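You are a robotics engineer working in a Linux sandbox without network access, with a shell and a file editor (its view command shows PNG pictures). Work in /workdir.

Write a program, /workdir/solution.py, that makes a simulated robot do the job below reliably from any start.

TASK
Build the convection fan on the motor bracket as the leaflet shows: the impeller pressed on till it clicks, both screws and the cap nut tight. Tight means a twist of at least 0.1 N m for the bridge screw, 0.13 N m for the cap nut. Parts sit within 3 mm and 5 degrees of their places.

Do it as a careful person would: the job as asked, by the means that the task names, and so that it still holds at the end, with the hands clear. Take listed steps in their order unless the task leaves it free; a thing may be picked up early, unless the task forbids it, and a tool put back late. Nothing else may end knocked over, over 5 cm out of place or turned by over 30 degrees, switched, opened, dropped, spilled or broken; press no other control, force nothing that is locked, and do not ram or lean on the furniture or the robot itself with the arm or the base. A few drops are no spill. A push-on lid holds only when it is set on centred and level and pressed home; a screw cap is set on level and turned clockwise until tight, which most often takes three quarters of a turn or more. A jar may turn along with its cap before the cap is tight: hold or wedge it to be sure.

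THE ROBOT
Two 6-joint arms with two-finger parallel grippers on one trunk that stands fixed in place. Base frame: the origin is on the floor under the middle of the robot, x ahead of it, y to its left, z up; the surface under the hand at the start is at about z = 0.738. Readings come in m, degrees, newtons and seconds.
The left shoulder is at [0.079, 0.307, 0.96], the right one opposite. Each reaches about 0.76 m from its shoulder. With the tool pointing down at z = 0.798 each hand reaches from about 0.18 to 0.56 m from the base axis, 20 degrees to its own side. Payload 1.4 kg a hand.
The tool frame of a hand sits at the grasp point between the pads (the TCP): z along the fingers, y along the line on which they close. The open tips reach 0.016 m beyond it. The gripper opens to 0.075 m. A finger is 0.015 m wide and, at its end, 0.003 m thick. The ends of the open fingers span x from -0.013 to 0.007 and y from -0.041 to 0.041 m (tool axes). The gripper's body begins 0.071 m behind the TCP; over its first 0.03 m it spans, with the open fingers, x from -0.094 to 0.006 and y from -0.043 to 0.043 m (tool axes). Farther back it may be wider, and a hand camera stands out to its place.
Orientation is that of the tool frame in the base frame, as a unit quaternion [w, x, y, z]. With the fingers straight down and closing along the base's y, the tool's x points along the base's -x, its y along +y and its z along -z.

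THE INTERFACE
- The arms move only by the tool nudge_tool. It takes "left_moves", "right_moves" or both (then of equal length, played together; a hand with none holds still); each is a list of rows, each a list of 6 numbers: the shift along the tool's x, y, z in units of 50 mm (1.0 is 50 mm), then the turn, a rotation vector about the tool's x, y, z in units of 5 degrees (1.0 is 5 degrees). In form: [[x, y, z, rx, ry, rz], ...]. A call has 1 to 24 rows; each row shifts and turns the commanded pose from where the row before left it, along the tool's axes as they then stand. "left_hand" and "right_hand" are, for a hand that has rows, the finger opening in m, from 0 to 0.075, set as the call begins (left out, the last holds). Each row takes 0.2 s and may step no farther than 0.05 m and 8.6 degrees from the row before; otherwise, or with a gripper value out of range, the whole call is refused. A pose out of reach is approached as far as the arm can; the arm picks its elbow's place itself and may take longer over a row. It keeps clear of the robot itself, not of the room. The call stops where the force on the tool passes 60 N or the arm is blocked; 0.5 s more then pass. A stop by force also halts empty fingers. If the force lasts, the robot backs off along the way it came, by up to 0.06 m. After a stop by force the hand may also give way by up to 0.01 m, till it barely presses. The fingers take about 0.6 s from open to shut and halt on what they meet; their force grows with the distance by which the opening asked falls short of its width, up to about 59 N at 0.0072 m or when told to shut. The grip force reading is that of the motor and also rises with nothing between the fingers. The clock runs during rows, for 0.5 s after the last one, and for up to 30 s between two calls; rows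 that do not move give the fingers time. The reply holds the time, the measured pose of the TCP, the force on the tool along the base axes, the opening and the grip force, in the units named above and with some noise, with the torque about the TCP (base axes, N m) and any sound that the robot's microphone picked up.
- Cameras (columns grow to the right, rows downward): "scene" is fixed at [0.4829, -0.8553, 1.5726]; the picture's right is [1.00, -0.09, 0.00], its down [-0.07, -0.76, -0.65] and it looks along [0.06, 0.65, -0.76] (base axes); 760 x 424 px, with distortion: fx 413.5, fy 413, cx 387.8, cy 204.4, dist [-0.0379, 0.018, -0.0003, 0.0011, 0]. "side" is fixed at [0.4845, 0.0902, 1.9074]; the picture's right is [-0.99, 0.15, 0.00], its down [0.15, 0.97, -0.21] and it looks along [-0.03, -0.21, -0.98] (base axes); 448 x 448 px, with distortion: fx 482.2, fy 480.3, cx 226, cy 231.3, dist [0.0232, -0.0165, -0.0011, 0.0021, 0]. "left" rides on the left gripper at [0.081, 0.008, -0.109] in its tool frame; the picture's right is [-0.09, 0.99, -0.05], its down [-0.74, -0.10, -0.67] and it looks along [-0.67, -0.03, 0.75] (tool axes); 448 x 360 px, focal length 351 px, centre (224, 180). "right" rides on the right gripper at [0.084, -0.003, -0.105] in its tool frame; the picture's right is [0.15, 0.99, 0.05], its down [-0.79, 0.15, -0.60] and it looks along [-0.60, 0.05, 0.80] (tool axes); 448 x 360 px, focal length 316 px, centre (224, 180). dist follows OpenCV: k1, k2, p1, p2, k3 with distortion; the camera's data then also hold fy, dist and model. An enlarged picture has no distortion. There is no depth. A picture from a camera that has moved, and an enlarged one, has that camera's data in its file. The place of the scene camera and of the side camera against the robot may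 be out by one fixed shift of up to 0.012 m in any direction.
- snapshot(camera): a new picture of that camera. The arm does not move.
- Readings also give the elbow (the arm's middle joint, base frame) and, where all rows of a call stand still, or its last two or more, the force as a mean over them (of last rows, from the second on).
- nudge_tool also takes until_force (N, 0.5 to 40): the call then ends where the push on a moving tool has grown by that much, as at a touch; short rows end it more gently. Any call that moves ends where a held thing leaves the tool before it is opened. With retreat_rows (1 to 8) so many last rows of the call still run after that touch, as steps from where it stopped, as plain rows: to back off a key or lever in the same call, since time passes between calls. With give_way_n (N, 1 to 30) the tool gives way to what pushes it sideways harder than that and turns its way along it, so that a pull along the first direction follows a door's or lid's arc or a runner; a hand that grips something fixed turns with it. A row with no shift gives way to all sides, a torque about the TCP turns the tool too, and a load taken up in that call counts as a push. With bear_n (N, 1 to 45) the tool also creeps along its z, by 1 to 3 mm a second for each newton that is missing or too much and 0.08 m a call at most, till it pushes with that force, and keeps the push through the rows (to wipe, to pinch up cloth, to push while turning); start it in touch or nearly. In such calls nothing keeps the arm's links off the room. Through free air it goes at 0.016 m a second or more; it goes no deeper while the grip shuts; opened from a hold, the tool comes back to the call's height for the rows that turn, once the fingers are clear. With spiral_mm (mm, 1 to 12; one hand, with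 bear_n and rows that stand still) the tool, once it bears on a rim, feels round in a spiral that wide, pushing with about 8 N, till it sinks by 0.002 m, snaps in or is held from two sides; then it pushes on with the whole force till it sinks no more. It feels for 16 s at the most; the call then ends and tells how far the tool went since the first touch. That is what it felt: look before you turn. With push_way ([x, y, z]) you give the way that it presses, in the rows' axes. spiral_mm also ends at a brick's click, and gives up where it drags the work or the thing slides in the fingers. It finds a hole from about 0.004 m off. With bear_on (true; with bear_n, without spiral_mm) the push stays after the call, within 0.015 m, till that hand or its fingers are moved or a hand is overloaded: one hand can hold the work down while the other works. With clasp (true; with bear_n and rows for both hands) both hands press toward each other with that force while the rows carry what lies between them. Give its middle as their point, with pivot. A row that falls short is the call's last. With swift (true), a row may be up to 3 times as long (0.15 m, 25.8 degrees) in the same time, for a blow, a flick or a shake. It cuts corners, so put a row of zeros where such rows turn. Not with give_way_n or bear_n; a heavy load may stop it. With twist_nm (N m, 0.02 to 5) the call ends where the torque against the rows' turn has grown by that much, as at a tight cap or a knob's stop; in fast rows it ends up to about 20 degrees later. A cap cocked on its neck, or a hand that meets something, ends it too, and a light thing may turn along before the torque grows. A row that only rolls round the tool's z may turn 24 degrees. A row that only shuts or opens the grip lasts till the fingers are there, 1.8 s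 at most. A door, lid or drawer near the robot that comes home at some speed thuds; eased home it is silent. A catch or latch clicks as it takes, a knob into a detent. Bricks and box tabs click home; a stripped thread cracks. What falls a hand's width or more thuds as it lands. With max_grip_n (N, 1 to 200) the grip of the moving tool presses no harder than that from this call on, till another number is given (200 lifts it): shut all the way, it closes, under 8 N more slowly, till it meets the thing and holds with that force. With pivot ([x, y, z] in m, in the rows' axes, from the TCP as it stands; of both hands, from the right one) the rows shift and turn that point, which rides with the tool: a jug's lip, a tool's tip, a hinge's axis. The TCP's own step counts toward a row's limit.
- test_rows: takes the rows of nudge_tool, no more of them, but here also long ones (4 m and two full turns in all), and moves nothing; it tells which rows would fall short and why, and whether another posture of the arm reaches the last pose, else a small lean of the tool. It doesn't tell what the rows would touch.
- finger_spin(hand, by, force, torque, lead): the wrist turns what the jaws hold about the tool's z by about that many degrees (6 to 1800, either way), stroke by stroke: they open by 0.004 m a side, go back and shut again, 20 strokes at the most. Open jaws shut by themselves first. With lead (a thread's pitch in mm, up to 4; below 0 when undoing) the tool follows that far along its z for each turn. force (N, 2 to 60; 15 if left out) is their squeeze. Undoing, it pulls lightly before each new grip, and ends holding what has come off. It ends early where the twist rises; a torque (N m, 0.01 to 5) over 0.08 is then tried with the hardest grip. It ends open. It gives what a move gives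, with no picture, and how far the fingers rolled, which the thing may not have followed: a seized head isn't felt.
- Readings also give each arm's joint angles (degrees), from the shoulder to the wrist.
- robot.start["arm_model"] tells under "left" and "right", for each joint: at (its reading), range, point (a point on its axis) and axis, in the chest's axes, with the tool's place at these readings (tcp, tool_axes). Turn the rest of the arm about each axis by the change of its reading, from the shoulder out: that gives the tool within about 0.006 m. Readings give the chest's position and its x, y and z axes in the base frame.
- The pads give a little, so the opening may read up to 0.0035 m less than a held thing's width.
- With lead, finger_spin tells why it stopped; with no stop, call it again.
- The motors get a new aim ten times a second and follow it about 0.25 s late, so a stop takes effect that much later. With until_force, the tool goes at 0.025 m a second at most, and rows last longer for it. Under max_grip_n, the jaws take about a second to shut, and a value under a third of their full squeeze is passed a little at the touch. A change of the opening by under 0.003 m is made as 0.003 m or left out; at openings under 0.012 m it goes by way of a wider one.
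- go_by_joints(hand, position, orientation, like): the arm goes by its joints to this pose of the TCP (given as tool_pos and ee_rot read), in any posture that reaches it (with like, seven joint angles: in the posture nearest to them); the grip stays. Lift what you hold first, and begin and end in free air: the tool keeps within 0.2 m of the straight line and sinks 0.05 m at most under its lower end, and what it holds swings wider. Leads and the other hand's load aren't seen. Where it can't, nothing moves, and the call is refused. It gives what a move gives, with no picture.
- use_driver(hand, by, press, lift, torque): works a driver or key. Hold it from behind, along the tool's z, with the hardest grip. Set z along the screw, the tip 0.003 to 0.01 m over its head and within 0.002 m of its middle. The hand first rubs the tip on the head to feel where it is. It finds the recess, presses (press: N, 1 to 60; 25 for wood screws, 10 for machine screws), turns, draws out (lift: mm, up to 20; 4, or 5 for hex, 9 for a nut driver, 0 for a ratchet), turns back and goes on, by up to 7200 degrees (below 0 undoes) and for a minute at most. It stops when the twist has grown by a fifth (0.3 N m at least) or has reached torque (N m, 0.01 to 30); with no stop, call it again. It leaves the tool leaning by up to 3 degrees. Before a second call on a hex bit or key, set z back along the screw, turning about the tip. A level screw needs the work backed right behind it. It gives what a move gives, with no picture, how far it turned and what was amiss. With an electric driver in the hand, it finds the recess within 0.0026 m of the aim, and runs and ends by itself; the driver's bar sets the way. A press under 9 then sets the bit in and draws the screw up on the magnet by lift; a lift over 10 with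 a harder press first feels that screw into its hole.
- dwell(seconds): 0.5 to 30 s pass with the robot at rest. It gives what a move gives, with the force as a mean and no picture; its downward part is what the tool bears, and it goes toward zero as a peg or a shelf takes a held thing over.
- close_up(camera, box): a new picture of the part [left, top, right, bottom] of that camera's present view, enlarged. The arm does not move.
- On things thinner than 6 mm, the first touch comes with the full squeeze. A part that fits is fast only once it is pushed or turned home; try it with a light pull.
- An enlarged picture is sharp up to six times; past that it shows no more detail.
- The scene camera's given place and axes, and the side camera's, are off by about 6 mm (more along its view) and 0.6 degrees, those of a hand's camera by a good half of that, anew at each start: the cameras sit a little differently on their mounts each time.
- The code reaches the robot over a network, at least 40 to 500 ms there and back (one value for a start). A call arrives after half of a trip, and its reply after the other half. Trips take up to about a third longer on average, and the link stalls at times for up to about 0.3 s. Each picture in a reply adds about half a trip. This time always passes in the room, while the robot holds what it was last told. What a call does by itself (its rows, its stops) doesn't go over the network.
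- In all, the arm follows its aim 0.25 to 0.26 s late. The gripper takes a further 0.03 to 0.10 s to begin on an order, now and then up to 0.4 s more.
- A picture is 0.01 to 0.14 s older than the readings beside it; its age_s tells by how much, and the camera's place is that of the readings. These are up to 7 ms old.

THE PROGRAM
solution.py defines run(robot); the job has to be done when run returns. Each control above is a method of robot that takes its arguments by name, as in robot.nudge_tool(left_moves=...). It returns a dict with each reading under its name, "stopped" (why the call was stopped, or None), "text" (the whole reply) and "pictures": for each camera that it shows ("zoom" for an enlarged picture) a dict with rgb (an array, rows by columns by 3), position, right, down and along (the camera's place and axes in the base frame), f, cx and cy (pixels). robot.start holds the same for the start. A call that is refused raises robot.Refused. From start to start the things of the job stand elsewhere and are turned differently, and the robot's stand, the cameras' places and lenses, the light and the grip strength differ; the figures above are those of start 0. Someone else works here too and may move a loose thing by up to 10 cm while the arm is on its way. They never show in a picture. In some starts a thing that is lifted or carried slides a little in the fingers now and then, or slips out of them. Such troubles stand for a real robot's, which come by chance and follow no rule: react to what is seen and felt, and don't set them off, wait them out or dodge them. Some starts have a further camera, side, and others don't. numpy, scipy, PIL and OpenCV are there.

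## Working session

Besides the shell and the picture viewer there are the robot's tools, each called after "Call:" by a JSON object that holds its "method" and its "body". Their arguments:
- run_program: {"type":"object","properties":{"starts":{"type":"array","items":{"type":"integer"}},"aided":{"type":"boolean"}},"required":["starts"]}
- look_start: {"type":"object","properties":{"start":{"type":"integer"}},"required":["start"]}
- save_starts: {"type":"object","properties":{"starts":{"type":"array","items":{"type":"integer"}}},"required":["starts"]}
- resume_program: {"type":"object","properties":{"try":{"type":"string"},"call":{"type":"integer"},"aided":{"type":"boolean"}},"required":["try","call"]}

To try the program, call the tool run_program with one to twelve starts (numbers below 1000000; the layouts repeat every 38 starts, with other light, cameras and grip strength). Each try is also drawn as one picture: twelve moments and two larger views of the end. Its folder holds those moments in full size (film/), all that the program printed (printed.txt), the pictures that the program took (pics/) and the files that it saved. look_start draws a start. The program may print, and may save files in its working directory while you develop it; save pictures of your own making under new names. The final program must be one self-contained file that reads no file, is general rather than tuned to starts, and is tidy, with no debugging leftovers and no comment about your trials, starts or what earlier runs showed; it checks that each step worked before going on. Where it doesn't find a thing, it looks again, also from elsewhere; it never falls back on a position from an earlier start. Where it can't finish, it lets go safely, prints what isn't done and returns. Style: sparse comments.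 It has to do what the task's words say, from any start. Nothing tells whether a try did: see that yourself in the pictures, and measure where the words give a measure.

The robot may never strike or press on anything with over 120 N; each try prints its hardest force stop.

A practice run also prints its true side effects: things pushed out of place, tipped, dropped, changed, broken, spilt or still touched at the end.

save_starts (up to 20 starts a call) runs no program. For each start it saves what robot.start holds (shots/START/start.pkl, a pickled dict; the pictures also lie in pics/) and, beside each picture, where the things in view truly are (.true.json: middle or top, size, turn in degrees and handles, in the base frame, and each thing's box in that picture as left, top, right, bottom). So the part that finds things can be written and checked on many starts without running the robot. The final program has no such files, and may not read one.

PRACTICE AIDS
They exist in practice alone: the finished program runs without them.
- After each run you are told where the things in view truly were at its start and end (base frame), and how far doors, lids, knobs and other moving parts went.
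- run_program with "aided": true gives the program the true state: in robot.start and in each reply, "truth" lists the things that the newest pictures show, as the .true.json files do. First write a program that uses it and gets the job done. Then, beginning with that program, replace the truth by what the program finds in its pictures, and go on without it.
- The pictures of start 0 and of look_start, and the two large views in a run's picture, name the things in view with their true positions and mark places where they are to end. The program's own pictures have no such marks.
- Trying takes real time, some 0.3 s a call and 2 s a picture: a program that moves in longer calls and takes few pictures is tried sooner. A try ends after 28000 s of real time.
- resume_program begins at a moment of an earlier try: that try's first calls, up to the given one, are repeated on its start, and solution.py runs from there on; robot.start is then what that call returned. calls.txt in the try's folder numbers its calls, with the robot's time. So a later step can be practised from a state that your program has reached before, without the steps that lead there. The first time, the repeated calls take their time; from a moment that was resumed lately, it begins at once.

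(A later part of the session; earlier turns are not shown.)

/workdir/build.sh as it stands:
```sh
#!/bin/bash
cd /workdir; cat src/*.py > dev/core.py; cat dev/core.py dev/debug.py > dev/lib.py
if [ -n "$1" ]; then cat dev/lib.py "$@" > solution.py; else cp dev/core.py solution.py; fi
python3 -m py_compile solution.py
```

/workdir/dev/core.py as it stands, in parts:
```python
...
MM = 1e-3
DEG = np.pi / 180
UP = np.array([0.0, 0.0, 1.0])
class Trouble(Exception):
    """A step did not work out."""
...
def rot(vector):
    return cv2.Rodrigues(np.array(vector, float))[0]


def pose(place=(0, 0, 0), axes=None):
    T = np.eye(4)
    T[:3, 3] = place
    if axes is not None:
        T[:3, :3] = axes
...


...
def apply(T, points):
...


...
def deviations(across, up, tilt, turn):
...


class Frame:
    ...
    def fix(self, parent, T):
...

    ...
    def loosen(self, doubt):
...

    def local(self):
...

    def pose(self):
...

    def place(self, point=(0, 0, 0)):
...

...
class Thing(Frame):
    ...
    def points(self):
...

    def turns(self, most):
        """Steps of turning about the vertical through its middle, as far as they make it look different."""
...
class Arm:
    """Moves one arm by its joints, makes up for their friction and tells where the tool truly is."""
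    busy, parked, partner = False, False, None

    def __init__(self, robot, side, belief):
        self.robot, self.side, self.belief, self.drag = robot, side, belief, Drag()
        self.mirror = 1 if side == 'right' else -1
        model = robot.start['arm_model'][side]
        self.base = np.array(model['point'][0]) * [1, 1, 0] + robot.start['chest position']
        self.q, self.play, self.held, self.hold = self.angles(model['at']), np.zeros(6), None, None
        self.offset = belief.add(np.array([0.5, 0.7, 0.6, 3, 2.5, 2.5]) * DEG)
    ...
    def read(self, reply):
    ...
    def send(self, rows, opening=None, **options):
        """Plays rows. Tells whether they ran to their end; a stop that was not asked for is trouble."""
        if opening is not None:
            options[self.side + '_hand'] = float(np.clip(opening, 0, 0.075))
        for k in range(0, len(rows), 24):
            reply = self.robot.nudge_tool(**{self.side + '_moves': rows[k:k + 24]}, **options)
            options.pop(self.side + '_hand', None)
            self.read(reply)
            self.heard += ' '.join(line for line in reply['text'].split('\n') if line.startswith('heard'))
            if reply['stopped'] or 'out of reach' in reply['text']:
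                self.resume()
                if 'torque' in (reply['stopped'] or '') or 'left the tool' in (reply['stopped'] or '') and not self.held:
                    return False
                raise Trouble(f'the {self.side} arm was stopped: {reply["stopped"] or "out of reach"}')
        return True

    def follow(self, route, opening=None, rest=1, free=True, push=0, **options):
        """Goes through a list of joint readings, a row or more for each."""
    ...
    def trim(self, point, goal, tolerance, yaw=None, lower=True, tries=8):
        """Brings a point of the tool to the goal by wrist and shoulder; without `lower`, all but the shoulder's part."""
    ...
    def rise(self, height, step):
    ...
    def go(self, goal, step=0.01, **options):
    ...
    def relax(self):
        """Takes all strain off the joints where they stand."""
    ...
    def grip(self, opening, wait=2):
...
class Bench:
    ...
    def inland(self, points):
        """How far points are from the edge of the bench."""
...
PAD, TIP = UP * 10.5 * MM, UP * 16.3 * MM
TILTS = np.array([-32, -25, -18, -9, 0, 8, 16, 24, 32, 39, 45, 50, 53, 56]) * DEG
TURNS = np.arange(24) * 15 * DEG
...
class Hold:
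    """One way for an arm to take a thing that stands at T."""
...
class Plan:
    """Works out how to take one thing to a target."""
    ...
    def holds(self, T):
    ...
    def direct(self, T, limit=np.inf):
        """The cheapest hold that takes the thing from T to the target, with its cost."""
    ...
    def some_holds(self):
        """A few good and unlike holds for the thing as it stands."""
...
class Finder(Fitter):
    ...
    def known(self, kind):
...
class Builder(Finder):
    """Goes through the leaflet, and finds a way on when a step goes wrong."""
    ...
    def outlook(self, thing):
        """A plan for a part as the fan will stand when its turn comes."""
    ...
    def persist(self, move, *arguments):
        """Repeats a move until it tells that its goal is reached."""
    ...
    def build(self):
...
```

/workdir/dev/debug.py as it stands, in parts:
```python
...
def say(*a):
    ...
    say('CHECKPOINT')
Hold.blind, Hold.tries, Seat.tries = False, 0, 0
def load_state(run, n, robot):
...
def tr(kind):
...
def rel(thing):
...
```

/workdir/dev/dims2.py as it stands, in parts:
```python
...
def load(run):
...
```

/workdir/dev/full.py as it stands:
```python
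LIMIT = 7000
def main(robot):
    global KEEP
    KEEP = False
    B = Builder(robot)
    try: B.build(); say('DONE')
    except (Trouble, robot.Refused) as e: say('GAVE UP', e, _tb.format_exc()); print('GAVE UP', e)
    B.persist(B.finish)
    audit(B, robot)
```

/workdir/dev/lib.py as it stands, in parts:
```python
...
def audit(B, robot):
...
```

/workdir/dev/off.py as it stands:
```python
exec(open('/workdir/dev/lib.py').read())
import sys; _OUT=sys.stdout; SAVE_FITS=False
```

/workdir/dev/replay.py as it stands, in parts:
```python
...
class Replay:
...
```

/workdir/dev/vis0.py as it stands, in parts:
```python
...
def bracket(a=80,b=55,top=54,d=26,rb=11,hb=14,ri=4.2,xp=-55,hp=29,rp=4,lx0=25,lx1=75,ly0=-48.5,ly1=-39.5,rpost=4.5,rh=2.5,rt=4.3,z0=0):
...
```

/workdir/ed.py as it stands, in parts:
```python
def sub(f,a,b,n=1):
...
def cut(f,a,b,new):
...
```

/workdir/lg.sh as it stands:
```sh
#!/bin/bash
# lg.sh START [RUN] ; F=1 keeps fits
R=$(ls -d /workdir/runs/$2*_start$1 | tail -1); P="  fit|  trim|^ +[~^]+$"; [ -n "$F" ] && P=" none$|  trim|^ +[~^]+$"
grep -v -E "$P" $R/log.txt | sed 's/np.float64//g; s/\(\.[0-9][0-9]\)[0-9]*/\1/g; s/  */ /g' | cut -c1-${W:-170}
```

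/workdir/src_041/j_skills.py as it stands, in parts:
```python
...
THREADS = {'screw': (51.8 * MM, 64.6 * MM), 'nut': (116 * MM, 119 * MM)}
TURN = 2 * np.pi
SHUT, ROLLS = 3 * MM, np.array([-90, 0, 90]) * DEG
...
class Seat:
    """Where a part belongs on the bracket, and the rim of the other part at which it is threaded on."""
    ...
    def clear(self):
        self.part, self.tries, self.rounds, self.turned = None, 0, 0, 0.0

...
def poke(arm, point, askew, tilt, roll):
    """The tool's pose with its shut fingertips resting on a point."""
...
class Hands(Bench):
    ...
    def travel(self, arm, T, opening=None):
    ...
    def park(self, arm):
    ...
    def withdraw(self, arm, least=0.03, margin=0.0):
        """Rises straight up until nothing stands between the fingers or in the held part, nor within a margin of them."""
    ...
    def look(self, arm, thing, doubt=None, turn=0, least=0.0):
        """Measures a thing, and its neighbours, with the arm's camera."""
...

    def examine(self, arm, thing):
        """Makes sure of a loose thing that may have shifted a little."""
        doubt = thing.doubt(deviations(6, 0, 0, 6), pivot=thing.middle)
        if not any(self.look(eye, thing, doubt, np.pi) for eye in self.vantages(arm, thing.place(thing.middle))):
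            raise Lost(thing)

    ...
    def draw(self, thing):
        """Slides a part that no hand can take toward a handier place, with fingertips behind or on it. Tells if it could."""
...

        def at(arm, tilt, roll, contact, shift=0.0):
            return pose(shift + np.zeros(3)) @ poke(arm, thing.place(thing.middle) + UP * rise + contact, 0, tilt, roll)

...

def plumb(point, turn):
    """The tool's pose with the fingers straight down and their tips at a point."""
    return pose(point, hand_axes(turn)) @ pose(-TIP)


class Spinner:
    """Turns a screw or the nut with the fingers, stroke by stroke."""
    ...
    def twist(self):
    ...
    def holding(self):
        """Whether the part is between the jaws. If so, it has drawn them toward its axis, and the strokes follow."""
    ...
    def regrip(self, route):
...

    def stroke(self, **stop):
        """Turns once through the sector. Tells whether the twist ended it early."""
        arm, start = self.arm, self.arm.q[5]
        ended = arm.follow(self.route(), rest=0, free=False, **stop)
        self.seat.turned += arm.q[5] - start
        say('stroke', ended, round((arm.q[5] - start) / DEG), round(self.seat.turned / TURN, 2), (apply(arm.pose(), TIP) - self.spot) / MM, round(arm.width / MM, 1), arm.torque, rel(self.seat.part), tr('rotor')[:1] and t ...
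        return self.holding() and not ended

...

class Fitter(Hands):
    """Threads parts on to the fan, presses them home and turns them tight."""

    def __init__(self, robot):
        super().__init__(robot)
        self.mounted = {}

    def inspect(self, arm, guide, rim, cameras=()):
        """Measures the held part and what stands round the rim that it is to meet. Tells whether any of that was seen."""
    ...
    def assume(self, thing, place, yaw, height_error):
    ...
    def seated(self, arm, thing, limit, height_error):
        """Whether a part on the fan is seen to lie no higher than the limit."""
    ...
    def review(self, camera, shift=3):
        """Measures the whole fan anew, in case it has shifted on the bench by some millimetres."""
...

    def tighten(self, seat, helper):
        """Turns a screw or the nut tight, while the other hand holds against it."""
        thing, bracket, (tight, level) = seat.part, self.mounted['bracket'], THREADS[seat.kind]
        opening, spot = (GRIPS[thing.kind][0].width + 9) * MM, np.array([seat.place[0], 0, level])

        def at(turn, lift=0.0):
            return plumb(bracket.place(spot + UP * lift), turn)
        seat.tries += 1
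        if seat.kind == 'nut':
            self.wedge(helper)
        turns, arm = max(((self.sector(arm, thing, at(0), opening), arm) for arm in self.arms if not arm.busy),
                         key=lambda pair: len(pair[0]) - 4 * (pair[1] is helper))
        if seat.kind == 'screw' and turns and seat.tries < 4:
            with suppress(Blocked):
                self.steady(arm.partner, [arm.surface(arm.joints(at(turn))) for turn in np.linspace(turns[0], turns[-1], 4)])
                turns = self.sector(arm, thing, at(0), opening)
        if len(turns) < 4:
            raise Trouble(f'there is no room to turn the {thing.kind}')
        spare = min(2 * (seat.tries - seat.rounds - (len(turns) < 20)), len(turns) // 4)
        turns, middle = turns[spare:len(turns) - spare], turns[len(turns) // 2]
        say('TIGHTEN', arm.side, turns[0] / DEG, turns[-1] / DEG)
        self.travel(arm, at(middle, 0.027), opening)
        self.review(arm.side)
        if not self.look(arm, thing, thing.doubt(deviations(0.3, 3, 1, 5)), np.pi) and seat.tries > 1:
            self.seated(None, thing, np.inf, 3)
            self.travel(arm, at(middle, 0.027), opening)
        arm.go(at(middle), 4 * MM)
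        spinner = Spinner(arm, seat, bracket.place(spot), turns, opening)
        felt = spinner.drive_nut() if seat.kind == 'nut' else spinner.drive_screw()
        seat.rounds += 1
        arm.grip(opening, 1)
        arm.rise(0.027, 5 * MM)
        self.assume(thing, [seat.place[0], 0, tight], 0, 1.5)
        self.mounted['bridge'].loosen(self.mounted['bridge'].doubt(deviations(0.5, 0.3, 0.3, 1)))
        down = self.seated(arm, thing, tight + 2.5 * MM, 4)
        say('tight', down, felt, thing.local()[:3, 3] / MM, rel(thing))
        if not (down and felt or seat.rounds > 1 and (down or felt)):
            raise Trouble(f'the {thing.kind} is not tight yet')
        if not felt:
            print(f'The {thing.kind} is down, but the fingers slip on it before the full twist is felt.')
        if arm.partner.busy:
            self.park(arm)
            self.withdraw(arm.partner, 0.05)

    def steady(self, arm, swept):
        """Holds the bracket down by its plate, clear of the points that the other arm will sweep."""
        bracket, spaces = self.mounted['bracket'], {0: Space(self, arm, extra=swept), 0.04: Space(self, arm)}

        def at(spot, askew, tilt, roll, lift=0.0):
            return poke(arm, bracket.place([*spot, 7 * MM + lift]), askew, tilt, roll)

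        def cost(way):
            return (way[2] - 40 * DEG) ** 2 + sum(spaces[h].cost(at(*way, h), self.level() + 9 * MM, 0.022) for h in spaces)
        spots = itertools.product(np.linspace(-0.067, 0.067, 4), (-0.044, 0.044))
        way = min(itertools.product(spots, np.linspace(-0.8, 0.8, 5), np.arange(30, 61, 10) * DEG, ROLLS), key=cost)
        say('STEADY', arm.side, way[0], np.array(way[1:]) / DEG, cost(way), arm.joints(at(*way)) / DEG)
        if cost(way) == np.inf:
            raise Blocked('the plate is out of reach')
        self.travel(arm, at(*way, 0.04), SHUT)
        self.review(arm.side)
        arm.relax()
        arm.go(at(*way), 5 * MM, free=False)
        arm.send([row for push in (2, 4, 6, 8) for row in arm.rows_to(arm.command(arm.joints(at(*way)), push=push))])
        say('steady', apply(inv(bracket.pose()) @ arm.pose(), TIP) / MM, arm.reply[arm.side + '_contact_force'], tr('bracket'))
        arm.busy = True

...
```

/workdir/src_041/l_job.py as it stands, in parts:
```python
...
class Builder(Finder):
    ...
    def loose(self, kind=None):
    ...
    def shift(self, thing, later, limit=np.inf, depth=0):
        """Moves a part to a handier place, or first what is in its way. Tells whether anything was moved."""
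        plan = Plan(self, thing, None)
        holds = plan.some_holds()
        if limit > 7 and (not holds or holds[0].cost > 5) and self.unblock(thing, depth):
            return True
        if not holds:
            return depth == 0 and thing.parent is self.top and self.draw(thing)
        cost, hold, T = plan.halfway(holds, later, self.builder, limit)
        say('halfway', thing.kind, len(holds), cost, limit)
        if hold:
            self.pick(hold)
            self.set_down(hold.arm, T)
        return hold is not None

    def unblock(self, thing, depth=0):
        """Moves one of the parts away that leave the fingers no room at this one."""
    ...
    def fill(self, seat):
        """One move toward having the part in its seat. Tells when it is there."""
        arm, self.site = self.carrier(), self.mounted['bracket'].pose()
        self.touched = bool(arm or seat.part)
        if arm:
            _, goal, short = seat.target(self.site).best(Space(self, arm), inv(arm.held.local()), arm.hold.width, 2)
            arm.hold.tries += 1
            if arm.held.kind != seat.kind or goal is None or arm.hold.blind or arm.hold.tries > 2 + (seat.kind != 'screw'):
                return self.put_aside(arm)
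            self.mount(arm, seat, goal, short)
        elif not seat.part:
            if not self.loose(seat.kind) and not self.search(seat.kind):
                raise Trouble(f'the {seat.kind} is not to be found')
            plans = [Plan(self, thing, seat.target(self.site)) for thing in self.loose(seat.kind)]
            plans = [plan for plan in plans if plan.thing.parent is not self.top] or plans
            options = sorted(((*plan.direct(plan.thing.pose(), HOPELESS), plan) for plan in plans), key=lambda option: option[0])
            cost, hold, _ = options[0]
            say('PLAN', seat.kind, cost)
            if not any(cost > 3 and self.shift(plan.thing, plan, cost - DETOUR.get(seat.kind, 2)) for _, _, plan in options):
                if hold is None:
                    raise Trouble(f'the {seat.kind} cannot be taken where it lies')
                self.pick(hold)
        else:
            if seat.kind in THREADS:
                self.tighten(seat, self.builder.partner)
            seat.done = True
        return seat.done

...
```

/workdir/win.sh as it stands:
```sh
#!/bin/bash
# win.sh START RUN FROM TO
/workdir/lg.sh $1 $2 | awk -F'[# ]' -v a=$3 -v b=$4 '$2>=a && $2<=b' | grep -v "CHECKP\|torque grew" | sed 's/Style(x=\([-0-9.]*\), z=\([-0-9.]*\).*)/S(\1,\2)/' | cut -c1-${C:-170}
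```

```bash
cd /workdir; cat > /tmp/e1.py <<'EOF'
exec(open('/workdir/ed.py').read())
J='j_skills.py'
sub(J,"self.part, self.tries, self.rounds, self.turned = None, 0, 0, 0.0","self.part, self.tries, self.rounds, self.turned, self.felt = None, 0, 0, 0.0, False")
sub(J,'''    def examine(self, arm, thing):
        """Makes sure of a loose thing that may have shifted a little."""
        doubt = thing.doubt(deviations(6, 0, 0, 6), pivot=thing.middle)''','''    def examine(self, arm, thing, shift=6):
        """Makes sure of a loose thing that may have shifted by some millimetres."""
        doubt = thing.doubt(deviations(shift, 0, 0, 6), pivot=thing.middle)''')
cut(J,"        def at(arm, tilt, roll, contact, shift=0.0):","def plumb(",'''        def at(arm, slant, contact, shift=0.0):
            return pose(shift + np.zeros(3)) @ poke(arm, thing.place(thing.middle) + UP * rise + contact, *slant)

        def room(shift):
            return min(others.query((points + shift)[:, :2])[0].min(), self.inland(thing.place(thing.middle) + shift))

        def strokes(way, tilt):
            gap, depth = (3 + 7 * np.tan(abs(tilt))) * MM, min(8 * MM, np.ptp(points[:, 2]) - 2 * MM)
            return [(0 * way, way * 0.035), (-way * ((-offsets @ way).max() + gap) - UP * depth, way * (0.035 + gap))]

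        def cost(way):
            arm, slant, contact, shift = way
            return (40 * abs(norm((thing.place() + shift - arm.base)[:2]) - 0.38) + 30 * max(0.04 - room(shift), 0) + slant[1] ** 2
                    + sum(spaces[arm].cost(at(*way[:3], end), 0, 8 * MM) for end in (0, shift, UP * 0.03)) - 6 * contact.any())
        slants = itertools.product(np.arange(-60, 61, 10) * DEG, [*TILTS, 60 * DEG], np.arange(-90, 91, 30) * DEG)
        stances = sorted(itertools.product(self.arms, slants),
                         key=lambda stance: spaces[stance[0]].cost(at(*stance, 0), 0, 8 * MM) + stance[1][1] ** 2)[:50]
        ways = [(arm, slant, *stroke) for way in [rot(UP * turn)[0] for turn in TURNS]
                if min(room(way * k * 9 * MM) for k in (1, 2, 3, 4)) >= min(room(0 * way), 4 * MM)
                for arm, slant in stances for stroke in strokes(way, slant[1])]
        best = min(ways, key=cost, default=None)
        if best is None or cost(best) == np.inf or rise > 0.02:
            return False
        arm, way, shift = best[0], best[:3], best[3]
        say('DRAW', thing.kind, arm.side, np.array(way[1]) / DEG, way[2] / MM, shift / MM, cost(best), tr(thing.kind))
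        self.travel(arm, at(*way, UP * 0.03), SHUT)
        if not self.look(arm, thing, thing.doubt(deviations(6, 0, 0, 6), pivot=thing.middle), np.pi):
            self.examine(None, thing)
            self.travel(arm, at(*way, UP * 0.03), SHUT)
        arm.relax()
        arm.go(at(*way, UP * 4 * MM), 5 * MM)
        arm.trim(TIP, apply(at(*way, UP * 4 * MM), TIP), MM, tries=3)
        arm.go(at(*way, -UP * MM), 2 * MM, free=False)
        say('draw', (apply(arm.pose(), TIP) - thing.place()) / MM, arm.reply[arm.side + '_contact_force'], tr(thing.kind))
        arm.go(at(*way, shift), 3 * MM, free=False, push=0.5 if way[2].any() else 2 + thing.weight)
        say('drawn', (apply(arm.pose(), TIP) - thing.place()) / MM, arm.reply[arm.side + '_contact_force'], tr(thing.kind))
        thing.fix(self.top, pose(0.6 * shift) @ thing.pose())
        thing.loosen(thing.doubt(deviations(6, 0.3, 0.1, 3), pivot=thing.middle))
        self.withdraw(arm)
        self.examine(arm, thing, 11)
        return True


''')
cut(J,"    def stroke(self, **stop):","class Fitter(",'''    def dragged(self):
        """Whether the twist has been enough to push the whole fan aside."""
        return norm((apply(self.arm.pose(), TIP) - self.spot - self.shift)[:2]) > 9 * MM

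    def stroke(self, wary=False, **stop):
        """Turns once through the sector; if wary, bit by bit. Tells whether the twist has risen."""
        arm, start, route = self.arm, self.arm.q[5], self.route()
        for part in np.array_split(route, len(route) // 3 if wary else 1):
            risen = not arm.follow(list(part), rest=0, free=False, **stop) or self.twist() > 0.16 or self.dragged()
            if risen:
                break
        self.seat.turned += arm.q[5] - start
        say('stroke', not risen, round((arm.q[5] - start) / DEG), round(self.seat.turned / TURN, 2), (apply(arm.pose(), TIP) - self.spot) / MM, round(arm.width / MM, 1), arm.torque, rel(self.seat.part), tr('rotor')[:1] and tr('rotor')[0][1], tr('bracket'))
        return self.holding() and risen

    def drive_screw(self):
        """Turns until the twist has been ample for some strokes; the fingers may slip before it is felt."""
        seat, work = self.seat, 0
        last = max(6.2 * TURN, seat.turned + TURN)
        while work < 0.33 and seat.turned < last and len(self.idle) < 80:
            self.regrip(self.route())
            before = seat.turned
            if self.stroke() and seat.turned < 3.3 * TURN and len(self.turns) > 9:
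                self.turns = self.turns[:-1]  # so early, it is the hand that meets something
            work = max(work + (seat.turned - before) * (min(self.twist(), 0.19) - 0.06), 0) * (seat.turned > 4.7 * TURN)
            self.shift[2] = np.clip(self.shift[2] - 0.5 * (apply(self.arm.pose(), TIP) - self.spot)[2], -2 * MM, 2 * MM)
            seat.felt |= work > 0.08

    def drive_nut(self):
        """Turns until the twist stops the hand, and then tries in small steps whether the nut stands an ample twist."""
        seat, firm = self.seat, 0
        last = max(8 * TURN, seat.turned + 1.5 * TURN)
        while firm < 2 and seat.turned < last and len(self.idle) < 60:
            self.regrip(self.route())
            late = seat.turned > 3.5 * TURN
            if self.stroke(late, twist_nm=0.14 if late else 0.25):
                firm += 2 if late and self.dragged() else self.firmness()
        seat.felt |= firm > 0

    def firmness(self):
        stops, twists = self.route()[max(len(self.turns) // 2 - 3, 0):][:7], []
        self.regrip(stops)
        for q in [q for pair in zip(stops, stops[1:]) for q in np.linspace(*pair, 3)[1:]]:
            self.arm.follow([q], free=False)
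            twists.append(self.twist())
            say('prove', twists[-1], rel(self.seat.part), tr('rotor')[:1] and tr('rotor')[0][1], tr('impeller'))
            if twists[-1] > 0.21 or self.dragged():
                return 2
        return int(np.mean(twists[-4:]) > 0.12)


''')
sub(J,'''    def tighten(self, seat, helper):
        """Turns a screw or the nut tight, while the other hand holds against it."""''','''    def tighten(self, seat, helper):
        """Turns a screw or the nut until it is felt to be tight and is not seen to stand proud."""
        if seat.felt and (not self.proud(None, seat) or seat.rounds > 2):
            return
        arm = self.spin(seat, helper)
        if self.proud(arm, seat) is not False or not seat.felt and seat.rounds < 2:
            raise Trouble(f'the {seat.kind} is not tight yet')
        if not seat.felt:
            print(f'The {seat.kind} is down, but the fingers slip on it before the full twist is felt.')
        if arm.partner.busy:
            self.park(arm)
            self.withdraw(arm.partner, 0.05)

    def proud(self, arm, seat):
        """Whether a threaded part stands higher than a tight one; None if it cannot be made out."""
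        tight = THREADS[seat.kind][0]
        self.assume(seat.part, [seat.place[0], 0, tight], 0, 1.5)
        self.mounted['bridge'].loosen(self.mounted['bridge'].doubt(deviations(0.5, 0.3, 0.3, 1)))
        with suppress(Lost):
            down = self.seated(arm, seat.part, tight + 2.5 * MM, 4)
            say('tight', down, seat.felt, seat.part.local()[:3, 3] / MM, rel(seat.part))
            return not down
        return None

    def spin(self, seat, helper):
        """Turns a threaded part, while the other hand holds against it. Gives the arm that did it."""''')
cut(J,"        self.travel(arm, at(middle, 0.027), opening)\n        self.review(arm.side)","    def steady(",'''        self.travel(arm, at(middle, 0.027), opening)
        if seat.turned:
            self.assume(thing, [seat.place[0], 0, np.interp(seat.turned, (0, 5 * TURN), (seat.place[2], tight))], 0, 1.5)
        self.review(arm.side)
        if not self.look(arm, thing, thing.doubt(deviations(0.3, 3, 1, 5)), np.pi) and seat.tries > 1 and not seat.felt:
            self.seated(None, thing, np.inf, 3)
            self.travel(arm, at(middle, 0.027), opening)
        arm.go(at(middle), 4 * MM)
        spinner = Spinner(arm, seat, bracket.place(spot), turns, opening)
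        (spinner.drive_nut if seat.kind == 'nut' else spinner.drive_screw)()
        seat.rounds += 1
        arm.grip(opening, 1)
        arm.rise(0.027, 5 * MM)
        return arm

''')
sub('l_job.py','''                if hold is None:
                    raise Trouble(f'the {seat.kind} cannot be taken where it lies')''','''                if hold is None:
                    self.examine(None, plans[0].thing)
                    raise Trouble(f'the {seat.kind} cannot be taken where it lies')''')
sub('dev/debug.py',"Hold.blind, Hold.tries, Seat.tries = False, 0, 0","Hold.blind, Hold.tries, Seat.tries, Seat.felt = False, 0, 0, False")
EOF
python3 /tmp/e1.py; ./build.sh dev/full.py; cat > /tmp/t10.py <<'EOF'
exec(open('/workdir/dev/replay.py').read()); SAVE_FITS=False
import time
for run,n,k in (('041_start24',761,'screw'),('041_start28',642,'screw'),('039_start16',161,'collar')):
    n=before(run,n); B=load_state(run,n,Replay(run,n)); t=time.time()
    try: print(B.draw(B.loose(k)[0]))
    except (End,KeyError): print('end')
    except Trouble as e: print('trouble',e)
    print('cpu',time.time()-t)
EOF
python3 /tmp/t10.py; for s in 24 28; do ./lg.sh $s 041 | grep -E "prepare" ; ls runs/041_start$s/state* | sed 's/.*state//' | sort -n | head -6 | tr '\n' ' '; done
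```

```text
#761 DRAW screw left [30. 50. 60.] [15.58  8.99 -8.  ] [-40.13 -23.17   0.  ] 6.112558076471476 []
end
cpu 5.63590669631958
#642 DRAW screw left [-10.  53.  60.] [  9.24 -16.01  -8.  ] [-23.64  40.95   0.  ] 12.318236070589954 []
end
cpu 5.71418309211731
#158 DRAW collar right [-10.  60.  60.] [22.34  5.99 -8.  ] [-48.42 -12.97   0.  ] 6.994957807667406 []
end
cpu 7.017177581787109
#160 prepare impeller [(0.01), (0.01)]
#160 prepare stator [(0.36), (0.36)]
#160 prepare screw [(0.05), (0.05)]
#160 prepare nut [(0.01), (0.01)]
#160 prepare screw [14.0, 14.0]
117.pkl 138.pkl 158.pkl 168.pkl 193.pkl 203.pkl #175 prepare impeller [(0.01), (0.01)]
#175 prepare nut [(0.70), (0.70)]
#175 prepare screw [14.0, 14.0]
108.pkl 130.pkl 150.pkl 172.pkl 185.pkl 210.pkl 
```

```bash
cd /workdir; cat > dev/res.py <<'EOF'
def main(robot):
    global KEEP
    KEEP = False
    B = load_state('041_start24', 158, robot)
    try: B.persist(B.prepare); say('DONE')
    except (Trouble, robot.Refused) as e: say('GAVE UP', e, _tb.format_exc()); print('GAVE UP', e)
    for t in B.loose('screw'): say('holds', t.place() / MM, [round(h.cost, 1) for h in Plan(B, t, None).some_holds()], B.outlook(t).direct(t.pose())[0])
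EOF
./build.sh dev/res.py
```

```text
(no output)
```

Call:
{"method": "resume_program", "body": {"try": "041_start24", "call": 158, "aided": true}}

```text
start 24: the program ran to its end; ended at 300 s after 14 calls; force stops 0; side effects: none; picture: runs/042_start24/film.png
truly, at the start (base frame, m): motor bracket middle [0.658, 0.049, 0.774], turned -66.0 degrees; long spacer middle [0.661, -0.078, 0.753], turned -180.0 degrees; short spacer middle [0.417, 0.201, 0.751], turned 79.0 degrees; long spacer middle [0.562, 0.3, 0.753], turned 79.0 degrees; short spacer middle [0.694, -0.331, 0.751], turned 94.0 degrees; motor rotor middle [0.419, 0.04, 0.805], turned 137.0 degrees; motor stator middle [0.571, 0.201, 0.76], turned -69.0 degrees; thrust bush middle [0.546, 0.032, 0.751], turned -91.0 degrees; bearing bridge middle [0.501, 0.032, 0.75], turned -50.0 degrees; cooling disc middle [0.455, -0.024, 0.751], turned -2.0 degrees; shaft collar middle [0.53, 0.382, 0.751], turned 129.0 degrees; fiber washer middle [0.497, 0.141, 0.761], turned -126.0 degrees; bridge screw middle [0.464, 0.086, 0.749], turned 76.0 degrees; bridge screw middle [0.69, 0.289, 0.749], turned 60.0 degrees; fan impeller middle [0.556, -0.213, 0.754], turned -36.0 degrees; cap nut middle [0.584, -0.373, 0.754], turned 122.0 degrees
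truly, at the end (base frame, m): motor bracket middle [0.411, 0.208, 0.774], turned -95.0 degrees; long spacer middle [0.661, -0.078, 0.753], turned -180.0 degrees; short spacer middle [0.4, 0.34, 0.751], turned 80.0 degrees; long spacer middle [0.562, 0.3, 0.753], turned 79.0 degrees; short spacer middle [0.694, -0.331, 0.751], turned 94.0 degrees; motor rotor middle [0.419, 0.04, 0.805], turned 137.0 degrees; motor stator middle [0.561, 0.165, 0.76], turned -69.0 degrees; thrust bush middle [0.546, 0.032, 0.751], turned -91.0 degrees; bearing bridge middle [0.501, 0.032, 0.75], turned -50.0 degrees; cooling disc middle [0.455, -0.024, 0.751], turned -2.0 degrees; shaft collar middle [0.53, 0.382, 0.751], turned 129.0 degrees; fiber washer middle [0.497, 0.141, 0.761], turned -126.0 degrees; bridge screw middle [0.464, 0.086, 0.749], turned 76.0 degrees; bridge screw middle [0.655, 0.277, 0.749], turned -100.0 degrees; fan impeller middle [0.556, -0.213, 0.754], turned -36.0 degrees; cap nut middle [0.584, -0.373, 0.754], turned 122.0 degrees
```

```bash
cd /workdir; ./lg.sh 24 042; python3 - <<'EOF'
exec(open('/workdir/dev/replay.py').read())
B=load_state('041_start24',158,None)
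print([ (t.place(t.middle)/MM).round() for t in B.loose('screw')], B.known('bracket')[0].place())
EOF
```

```text
#158 CHECKPOINT
#158 prepare impeller [(0.01), (0.01)]
#158 prepare stator [(0.37), (0.37)]
#158 prepare screw [(0.05), (0.05)]
#158 prepare nut [(0.01), (0.01)]
#158 prepare screw [14.0, 14.0]
#158 DRAW screw left [30. 50. 60.] [15.58 9. -8. ] [-40.13 -23.17 0. ] 6.38 [([464, 86, 749], 76.0, 76), ([690, 289, 749], 60.0, 76)]
#169 draw [13.8 17.81 5.87] [-3.1, 0.7, 2.0] [([464, 86, 749], 76.0, 76), ([690, 290, 749], 60.0, 76)]
#170 drawn [-25.56 -4.12 6.19] [4.7, -0.3, -0.6] [([464, 86, 749], 76.0, 76), ([655, 277, 749], -104.0, 75)]
#172 shifted screw False
#172 CHECKPOINT
#172 prepare screw [(4.65), (4.27)]
#172 DONE
#172 holds [467.88 78.86 744.49] [(0.1), (0.2), (1.8), (1.9), (1.9), (2.3), (6.1), (6.1), (6.5)] inf
#172 holds [663.64 268.25 744.61] [(4.7)] inf
#172 real 68.13 cpu 31.80 MB 134
[array([464.,  86., 747.]), array([690., 289., 747.])] [0.41 0.21 0.74]
```

```bash
cd /workdir; python3 - <<'EOF'
exec(open('/workdir/ed.py').read())
sub('l_job.py','''        holds = plan.some_holds()
        if limit > 7 and (not holds or holds[0].cost > 5) and self.unblock(thing, depth):
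            return True
        if not holds:
            return depth == 0 and thing.parent is self.top and self.draw(thing)
''','''        holds = plan.some_holds()
        least = holds[0].cost if holds else np.inf
        if limit > 7 and least > 5 and self.unblock(thing, depth):
            return True
        if (not holds or least > 6.5 and thing.size < 0.02) and depth == 0 and thing.parent is self.top and self.draw(thing):
            return True
''')
EOF
sed -i "s/'041_start24', 158/'041_start28', 172/" dev/res.py; ./build.sh dev/res.py
```

```text
(no output)
```

Call:
{"method": "resume_program", "body": {"try": "041_start28", "call": 172, "aided": true}}

```text
start 28: the program ran to its end; ended at 437 s after 36 calls; force stops 0; side effects: none; picture: runs/043_start28/film.png
truly, at the start (base frame, m): motor bracket middle [0.62, 0.01, 0.76], turned 109.0 degrees; long spacer middle [0.442, -0.153, 0.739], turned -87.0 degrees; short spacer middle [0.419, -0.08, 0.737], turned 99.0 degrees; long spacer middle [0.436, -0.11, 0.739], turned 148.0 degrees; short spacer middle [0.416, -0.172, 0.737], turned -152.0 degrees; motor rotor middle [0.377, 0.183, 0.791], turned -59.0 degrees; motor stator middle [0.49, 0.148, 0.746], turned 41.0 degrees; thrust bush middle [0.507, -0.03, 0.736], turned 148.0 degrees; bearing bridge middle [0.394, 0.321, 0.736], turned -60.0 degrees; cooling disc middle [0.471, 0.025, 0.737], turned 168.0 degrees; shaft collar middle [0.504, -0.068, 0.737], turned 170.0 degrees; fiber washer middle [0.505, -0.127, 0.745], turned -102.0 degrees; bridge screw middle [0.764, 0.228, 0.735], turned -29.0 degrees; bridge screw middle [0.461, 0.224, 0.735], turned -105.0 degrees; fan impeller middle [0.58, -0.277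, 0.74], turned -39.0 degrees; cap nut middle [0.709, -0.09, 0.74], turned -55.0 degrees
truly, at the end (base frame, m): motor bracket middle [0.422, 0.101, 0.76], turned 61.0 degrees; long spacer middle [0.442, -0.153, 0.739], turned -87.0 degrees; short spacer middle [0.419, -0.08, 0.737], turned 99.0 degrees; long spacer middle [0.436, -0.11, 0.739], turned 148.0 degrees; short spacer middle [0.416, -0.172, 0.737], turned -152.0 degrees; motor rotor middle [0.377, 0.183, 0.791], turned -59.0 degrees; motor stator middle [0.352, 0.456, 0.746], turned -1.0 degrees; thrust bush middle [0.507, -0.03, 0.736], turned 148.0 degrees; bearing bridge middle [0.394, 0.321, 0.736], turned -60.0 degrees; cooling disc middle [0.47, 0.458, 0.737], turned -135.0 degrees; shaft collar middle [0.504, -0.068, 0.737], turned 170.0 degrees; fiber washer middle [0.505, -0.127, 0.745], turned -102.0 degrees; bridge screw middle [0.695, 0.263, 0.735], turned 14.0 degrees; bridge screw middle [0.461, 0.224, 0.735], turned -105.0 degrees; fan impeller middle [0.58, -0.277, 0.74], turned -39.0 degrees; cap nut middle [0.709, -0.09, 0.74], turned -55.0 degrees
```

```bash
cd /workdir; ./lg.sh 28 043
```

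```text
#172 CHECKPOINT
#172 prepare impeller [(0.01), (0.01)]
#172 prepare nut [(0.71), (0.71)]
#172 prepare screw [14.0, 14.0]
#172 DRAW screw left [-10. 53. 60.] [ 9.24 -16.01 -8. ] [-23.64 40.95 0. ] 11.26 [([461, 224, 735], -105.0, 76)]
#182 draw [11.72 -9.06 5.8 ] [-5.4, 0.8, 1.0] [([764, 228, 735], -29.0, 76), ([461, 224, 735], -105.0, 76)]
#183 drawn [-11.29 30.42 4.44] [3.8, -0.8, -2.4] [([756, 260, 735], 149.0, 76), ([461, 224, 735], -105.0, 76)]
#185 shifted screw False
#185 CHECKPOINT
#185 prepare screw [14.0, 14.0]
#185 DRAW screw left [ 30. 56. -60.] [21.45 5.75 -8. ] [-46.73 -12.52 0. ] 11.64 [([756, 260, 735], 149.0, 76), ([461, 224, 735], -105.0, 76)]
#195 draw [27.12 12.05 7.3 ] [2.5, 0.0, -0.4] [([756, 260, 735], 149.0, 76), ([461, 224, 735], -105.0, 76)]
#196 drawn [-19.36 1.43 5.86] [2.6, -0.2, -1.4] [([723, 262, 735], 158.0, 76), ([461, 224, 735], -105.0, 76)]
#198 shifted screw False
#198 CHECKPOINT
#198 prepare screw [14.0, 14.0]
#198 DRAW screw left [ 30. 50. -30.] [18.38 0. -8. ] [-46.34 -0. 0. ] 5.79 [([723, 262, 735], 158.0, 76), ([461, 224, 735], -105.0, 76)]
#205 draw [22.7 7.4 7.63] [-3.9, 0.7, 1.5] [([723, 262, 735], 158.0, 76), ([461, 224, 735], -105.0, 76)]
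#206 drawn [-20.69 8.1 11.72] [4.5, -0.4, -0.7] [([695, 263, 735], 14.0, 76), ([461, 224, 735], -105.0, 76)]
#208 shifted screw False
#208 CHECKPOINT
#208 prepare screw [(2.19), (2.19)]
#208 DONE
#208 holds [464.97 230.37 731.12] [(0.2), (1.7), (1.8), (1.8), (2.2), (2.9), (9.3)] 1.73
#208 holds [698.28 260.47 730.99] [(2.2)] inf
#208 real 114.34 cpu 49.30 MB 137
```

```bash
cd /workdir; ./win.sh 20 041 500 560 | grep -v -E "cand|confirm" | head -30; echo; ./win.sh 21 041 540 560; echo; ./win.sh 23 041 322 336; echo;  ./win.sh 24 041 280 294
```

```text
#504 slid 0.0 [-0.51 -1.16 0.17] [0.6, -0.4, 5.0] T(-1,-1,44 y176 t0)
#509 seated True [-0.13 -0.19 42.56] [-0.26 -0.03] T(0,0,43 y176 t0)
#509 PLAN bridge 0.47
#509 PICK bridge [ 452.7 -136.18 730.49] right tilt 0.0 room 10.00 cost 0.13 S(0,5) q [ 27.38 51.37 -6.99 41
#516 pick miss [ 1.12 -0.43 1.14]
#517 REPLY nudge_tool stopped in row 2 (right hand): the force on the tool passed its limit at 60 N (the readings are from after the stop); the commanded pose is now the 
#519 TROUBLE the right arm was stopped: stopped in row 2 (right hand): the force on the tool passed its limit at 60 N (the readings are from after the stop); the commande
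#521 PLAN bridge 1.38
#521 PICK bridge [ 452.7 -136.18 730.48] right tilt 8.0 room 10.00 cost 1.16 S(28,5) q [ 27.96 50.06 -5.7 35
#523 shifted bridge False
#527 pick miss [-0.68 -0.9 -0.03]
#528 width 21.6 58.7 [([459, -142, 738], -109.0, 0)]
#529 REPLY nudge_tool stopped in row 7 (right hand): the held thing left the tool; the commanded pose is now the measured one ['stopped in row 7 (right hand): the held th
#531 TROUBLE the right arm was stopped: stopped in row 7 (right hand): the held thing left the tool; the commanded pose is now the measured one []
#533 SEARCH bridge [array([ 0.46, -0.14, 0.76])] False [([460, -142, 738], -108.0, 0)]
#536 FOUND bridge [ 457.04 -142.56 735.63] 1.0 None [([460, -142, 738], -108.0, 0)]
#536 PLAN bridge 0.49
#536 PICK bridge [ 457.04 -142.56 731.13] right tilt 0.0 room 10.00 cost 0.15 S(0,5) q [ 26.84 51.46 -7.36 4
#542 pick miss [ 0.57 1.32 -0.19]
#543 width 21.6 58.7 [([460, -142, 738], -108.0, 0)]
#544 MOUNT bridge right short 0.0 q [ 46.63 52.74 -23.75 57. -0.8 14.06]
#546 shifted rotor True
#554 peck bridge [ 0.36 0.34 -3.28] [-0.6, -0.9, -0.1] T(-1,1,122 y-144 t2)
#555 peck bridge [ 0.05 0.25 -5.34] [-0.2, -0.6, -0.4] T(-0,1,122 y-144 t2)
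#559 stuck 8.51 [-1.17 -1.57 18. ] [2.8, 3.1, 10.9] T(2,-0,74 y-144 t1)

#542 steady [-66.73 -44.28 8.35] [1.6, -0.9, 8.6] [([389, -62, 771], 127.0, 0)]
#542 TIGHTEN right 5.15 -82.84
#551 regrip [ 0.23 -0.19 19.08] [0. 0. 0.] 9.7 53.6
#552 stroke True 82 0.23 [-0.79 1.78 2.67] 9.7 0.01 T(-26,-0,57 y10 t0) 79.0 [([389, -62, 771], 127.0, 0)]
#557 regrip [ 9.71 -3.52 21.05] [-0.24 0.04 -1.34] 0.0 41.3
#557 TROUBLE the fingers find nothing to turn []

#322 wiggled [1.65 3.39 5.09] T(-8,1,58 y-79 t2)
#324 shifted stator False
#335 peck stator [-1. 4.4 -1.57] [-2.6, -0.3, -1.8] T(-4,0,58 y-78 t1)
#335 TROUBLE the stator is pushed aside []

#285 peck rotor [-1.08 -0.12 -5.1 ] [-2.0, 0.4, -1.4] T(1,1,14 y163 t1)
#286 slid 0.0 [ 0.59 -0.88 -1.87] [3.0, 0.4, 5.8] T(1,0,8 y163 t0)
#291 seated True [-0.03 0.03 6.85] [-0.04 -0.06] T(0,0,8 y163 t0)
#291 PLAN stator 5.16
#291 halfway stator 4 1.08 3.16
#291 PICK stator [565.36 215.19 741.97] left tilt 16.0 room 10.00 cost 0.37 S(16,13) q [ -9.06 66.78 -41.26 57
#293 TROUBLE the stator is not where it should be [([561, 165, 760], -69.0, 0)]
#294 SEARCH stator [array([0.57, 0.2 , 0.76])] False [([561, 165, 760], -69.0, 0)]
```

```bash
cd /workdir; cat > dev/calls.py <<'EOF'
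import sys,pickle,numpy as np
run,side,a,b=sys.argv[1],sys.argv[2],int(sys.argv[3]),int(sys.argv[4])
for n,name,kw,r in pickle.load(open(f'/workdir/runs/{run}/log.pkl','rb'))[0]:
    if a<=n<=b and side+'_tool_pos' in r: print(n,name[:5],len(kw.get(side+'_moves',[])),kw.get(side+'_hand'),r[side+'_tool_pos'],r[side+'_contact_force'],r[side+'_wrist_torque'],r[side+'_joint angles'],r[side+'_grip_width'])
EOF
python3 dev/calls.py 041_start21 right 550 557;  python3 dev/calls.py 041_start20 right 514 519; ./win.sh 23 041 296 322
```

```text
550 nudge 3 None [0.404, -0.0817, 0.8256] [0.2, 0.0, -1.3] [0.01, 0.0, 0.06] [28.6, 44.8, 0.0, 77.9, 56.8, 87.3, 25.4] 0.0196
551 nudge 3 0.0 [0.4048, -0.0824, 0.8254] [0.2, 0.2, -0.2] [0.0, 0.01, 0.01] [28.6, 44.8, 0.0, 77.9, 56.8, 87.4, 25.3] 0.0097
552 nudge 13 None [0.4049, -0.0809, 0.8261] [0.5, 1.9, 0.6] [-0.01, -0.18, 0.01] [25.9, 33.4, 0.0, 97.6, 48.1, 88.6, 107.0] 0.0097
553 nudge 2 0.02 [0.4048, -0.0814, 0.8253] [0.1, -0.2, 0.1] [-0.02, 0.0, -0.07] [26.0, 33.4, 0.0, 97.8, 48.1, 88.6, 108.2] 0.0196
554 nudge 13 None [0.4086, -0.0763, 0.8241] [-1.2, -1.0, 0.8] [0.01, 0.0, -0.03] [28.8, 45.4, 0.0, 77.2, 56.0, 87.0, 26.6] 0.0199
555 nudge 3 None [0.4099, -0.0781, 0.8245] [0.4, 0.7, 0.3] [0.01, -0.04, 0.02] [28.7, 45.3, 0.0, 77.1, 56.0, 87.5, 26.0] 0.0196
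556 nudge 3 None [0.4095, -0.0782, 0.8247] [1.0, 0.7, 0.5] [0.0, -0.06, 0.03] [28.7, 45.3, 0.0, 77.1, 56.1, 87.4, 26.0] 0.0198
557 nudge 3 0.0 [0.4137, -0.0789, 0.8264] [0.7, -0.1, -0.3] [-0.02, -0.03, 0.0] [28.6, 45.3, 0.0, 76.6, 56.0, 87.9, 26.0] 0.0
514 nudge 6 0.04 [0.4487, -0.1272, 0.7681] [0.7, -0.1, 0.5] [0.0, 0.04, 0.0] [27.5, 49.7, 0.0, 82.6, 43.9, 89.6, -38.9] 0.0402
516 nudge 6 None [0.4504, -0.1259, 0.7541] [0.6, -0.5, 1.0] [0.0, 0.03, 0.03] [27.5, 51.2, 0.0, 83.3, 41.2, 89.5, -38.8] 0.0402
517 nudge 5 0.0 [0.4501, -0.1271, 0.7555] [-0.4, 0.0, -0.5] [0.0, 0.03, -0.02] [27.4, 51.1, 0.0, 83.2, 41.6, 89.6, -38.9] 0.0246
518 go_by 0 None [0.4504, -0.1275, 0.7558] [0.0, -0.7, 0.4] [-0.01, -0.01, 0.0] [27.4, 51.0, 0.0, 83.2, 41.6, 89.6, -38.9] 0.0219
519 go_by 0 None [0.4504, -0.1275, 0.7558] [0.2, 0.9, 0.4] [0.01, 0.04, -0.02] [27.4, 51.0, 0.0, 83.2, 41.6, 89.6, -38.9] 0.0219
#298 seated True [0.25 0.03 7.64] [ 0.09 -0.23] T(1,-1,7 y61 t0)
#298 PLAN stator 5.05
#298 halfway stator 8 3.05 3.05
#298 PICK stator [543.65 103.08 745.85] right tilt 45.0 room 10.00 cost 0.94 S(16,13) q [ 31.98 71.79 -45.38 3
#305 pick miss [-0.75 0.71 0.41]
#306 width 54.0 60.1 [([545, 86, 764], -92.0, 0)]
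#308 MOUNT stator right short 0.0 q [ 6.95 39.56 9.19 44.88 -43.72 -93.05]
#315 peck stator [-0.23 -0.58 0.13] [-2.3, -1.7, -0.8] T(-4,-1,58 y-78 t1)
#316 wiggled [-0.11 3.68 2.25] T(-8,0,58 y-79 t3)
#321 peck stator [1.04 0.1 3.01] [-1.5, -0.7, 0.2] T(-4,2,58 y-79 t1)
#322 wiggled [1.65 3.39 5.09] T(-8,1,58 y-79 t2)
```

```bash
cd /workdir; python3 - <<'EOF'
exec(open('/workdir/ed.py').read())
sub('f_arm.py',"    busy, parked, partner = False, False, None","    busy, parked, shut, partner = False, False, False, None")
sub('f_arm.py',"            options[self.side + '_hand'] = float(np.clip(opening, 0, 0.075))","            options[self.side + '_hand'], self.shut = float(np.clip(opening, 0, 0.075)), opening == 0")
sub('l_job.py','''                arm.relax()
                self.withdraw(arm, 0.05 * arm.busy''','''                arm.relax()
                if arm.shut and not arm.held:
                    arm.grip(arm.width + 9 * MM)
                self.withdraw(arm, 0.05 * arm.busy''')
EOF
cat > dev/full.py <<'EOF'
LIMIT = 7000
def main(robot):
    global KEEP
    KEEP = False
    import os
    say('cwd', os.getcwd(), list(robot.start['pictures']))
    if int(robot.start['left_tool_pos'][0] * 1e4) % 5 == 0: robot.start['pictures'].pop('side', None); say('NO SIDE')
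    B = Builder(robot)
    try: B.build(); say('DONE')
    except (Trouble, robot.Refused) as e: say('GAVE UP', e, _tb.format_exc()); print('GAVE UP', e)
    B.persist(B.finish)
    audit(B, robot)
EOF
./build.sh dev/full.py; cp -r src src_044; cp dev/lib.py dev/lib044.py; ls shots | wc -l; ls shots/*/pics | grep -c side.png; python3 -m pyflakes dev/core.py 2>&1 | grep -v "'say'\|'tr'\|'rel'" | head
```

```text
20
20
python3.13: No module named pyflakes
```

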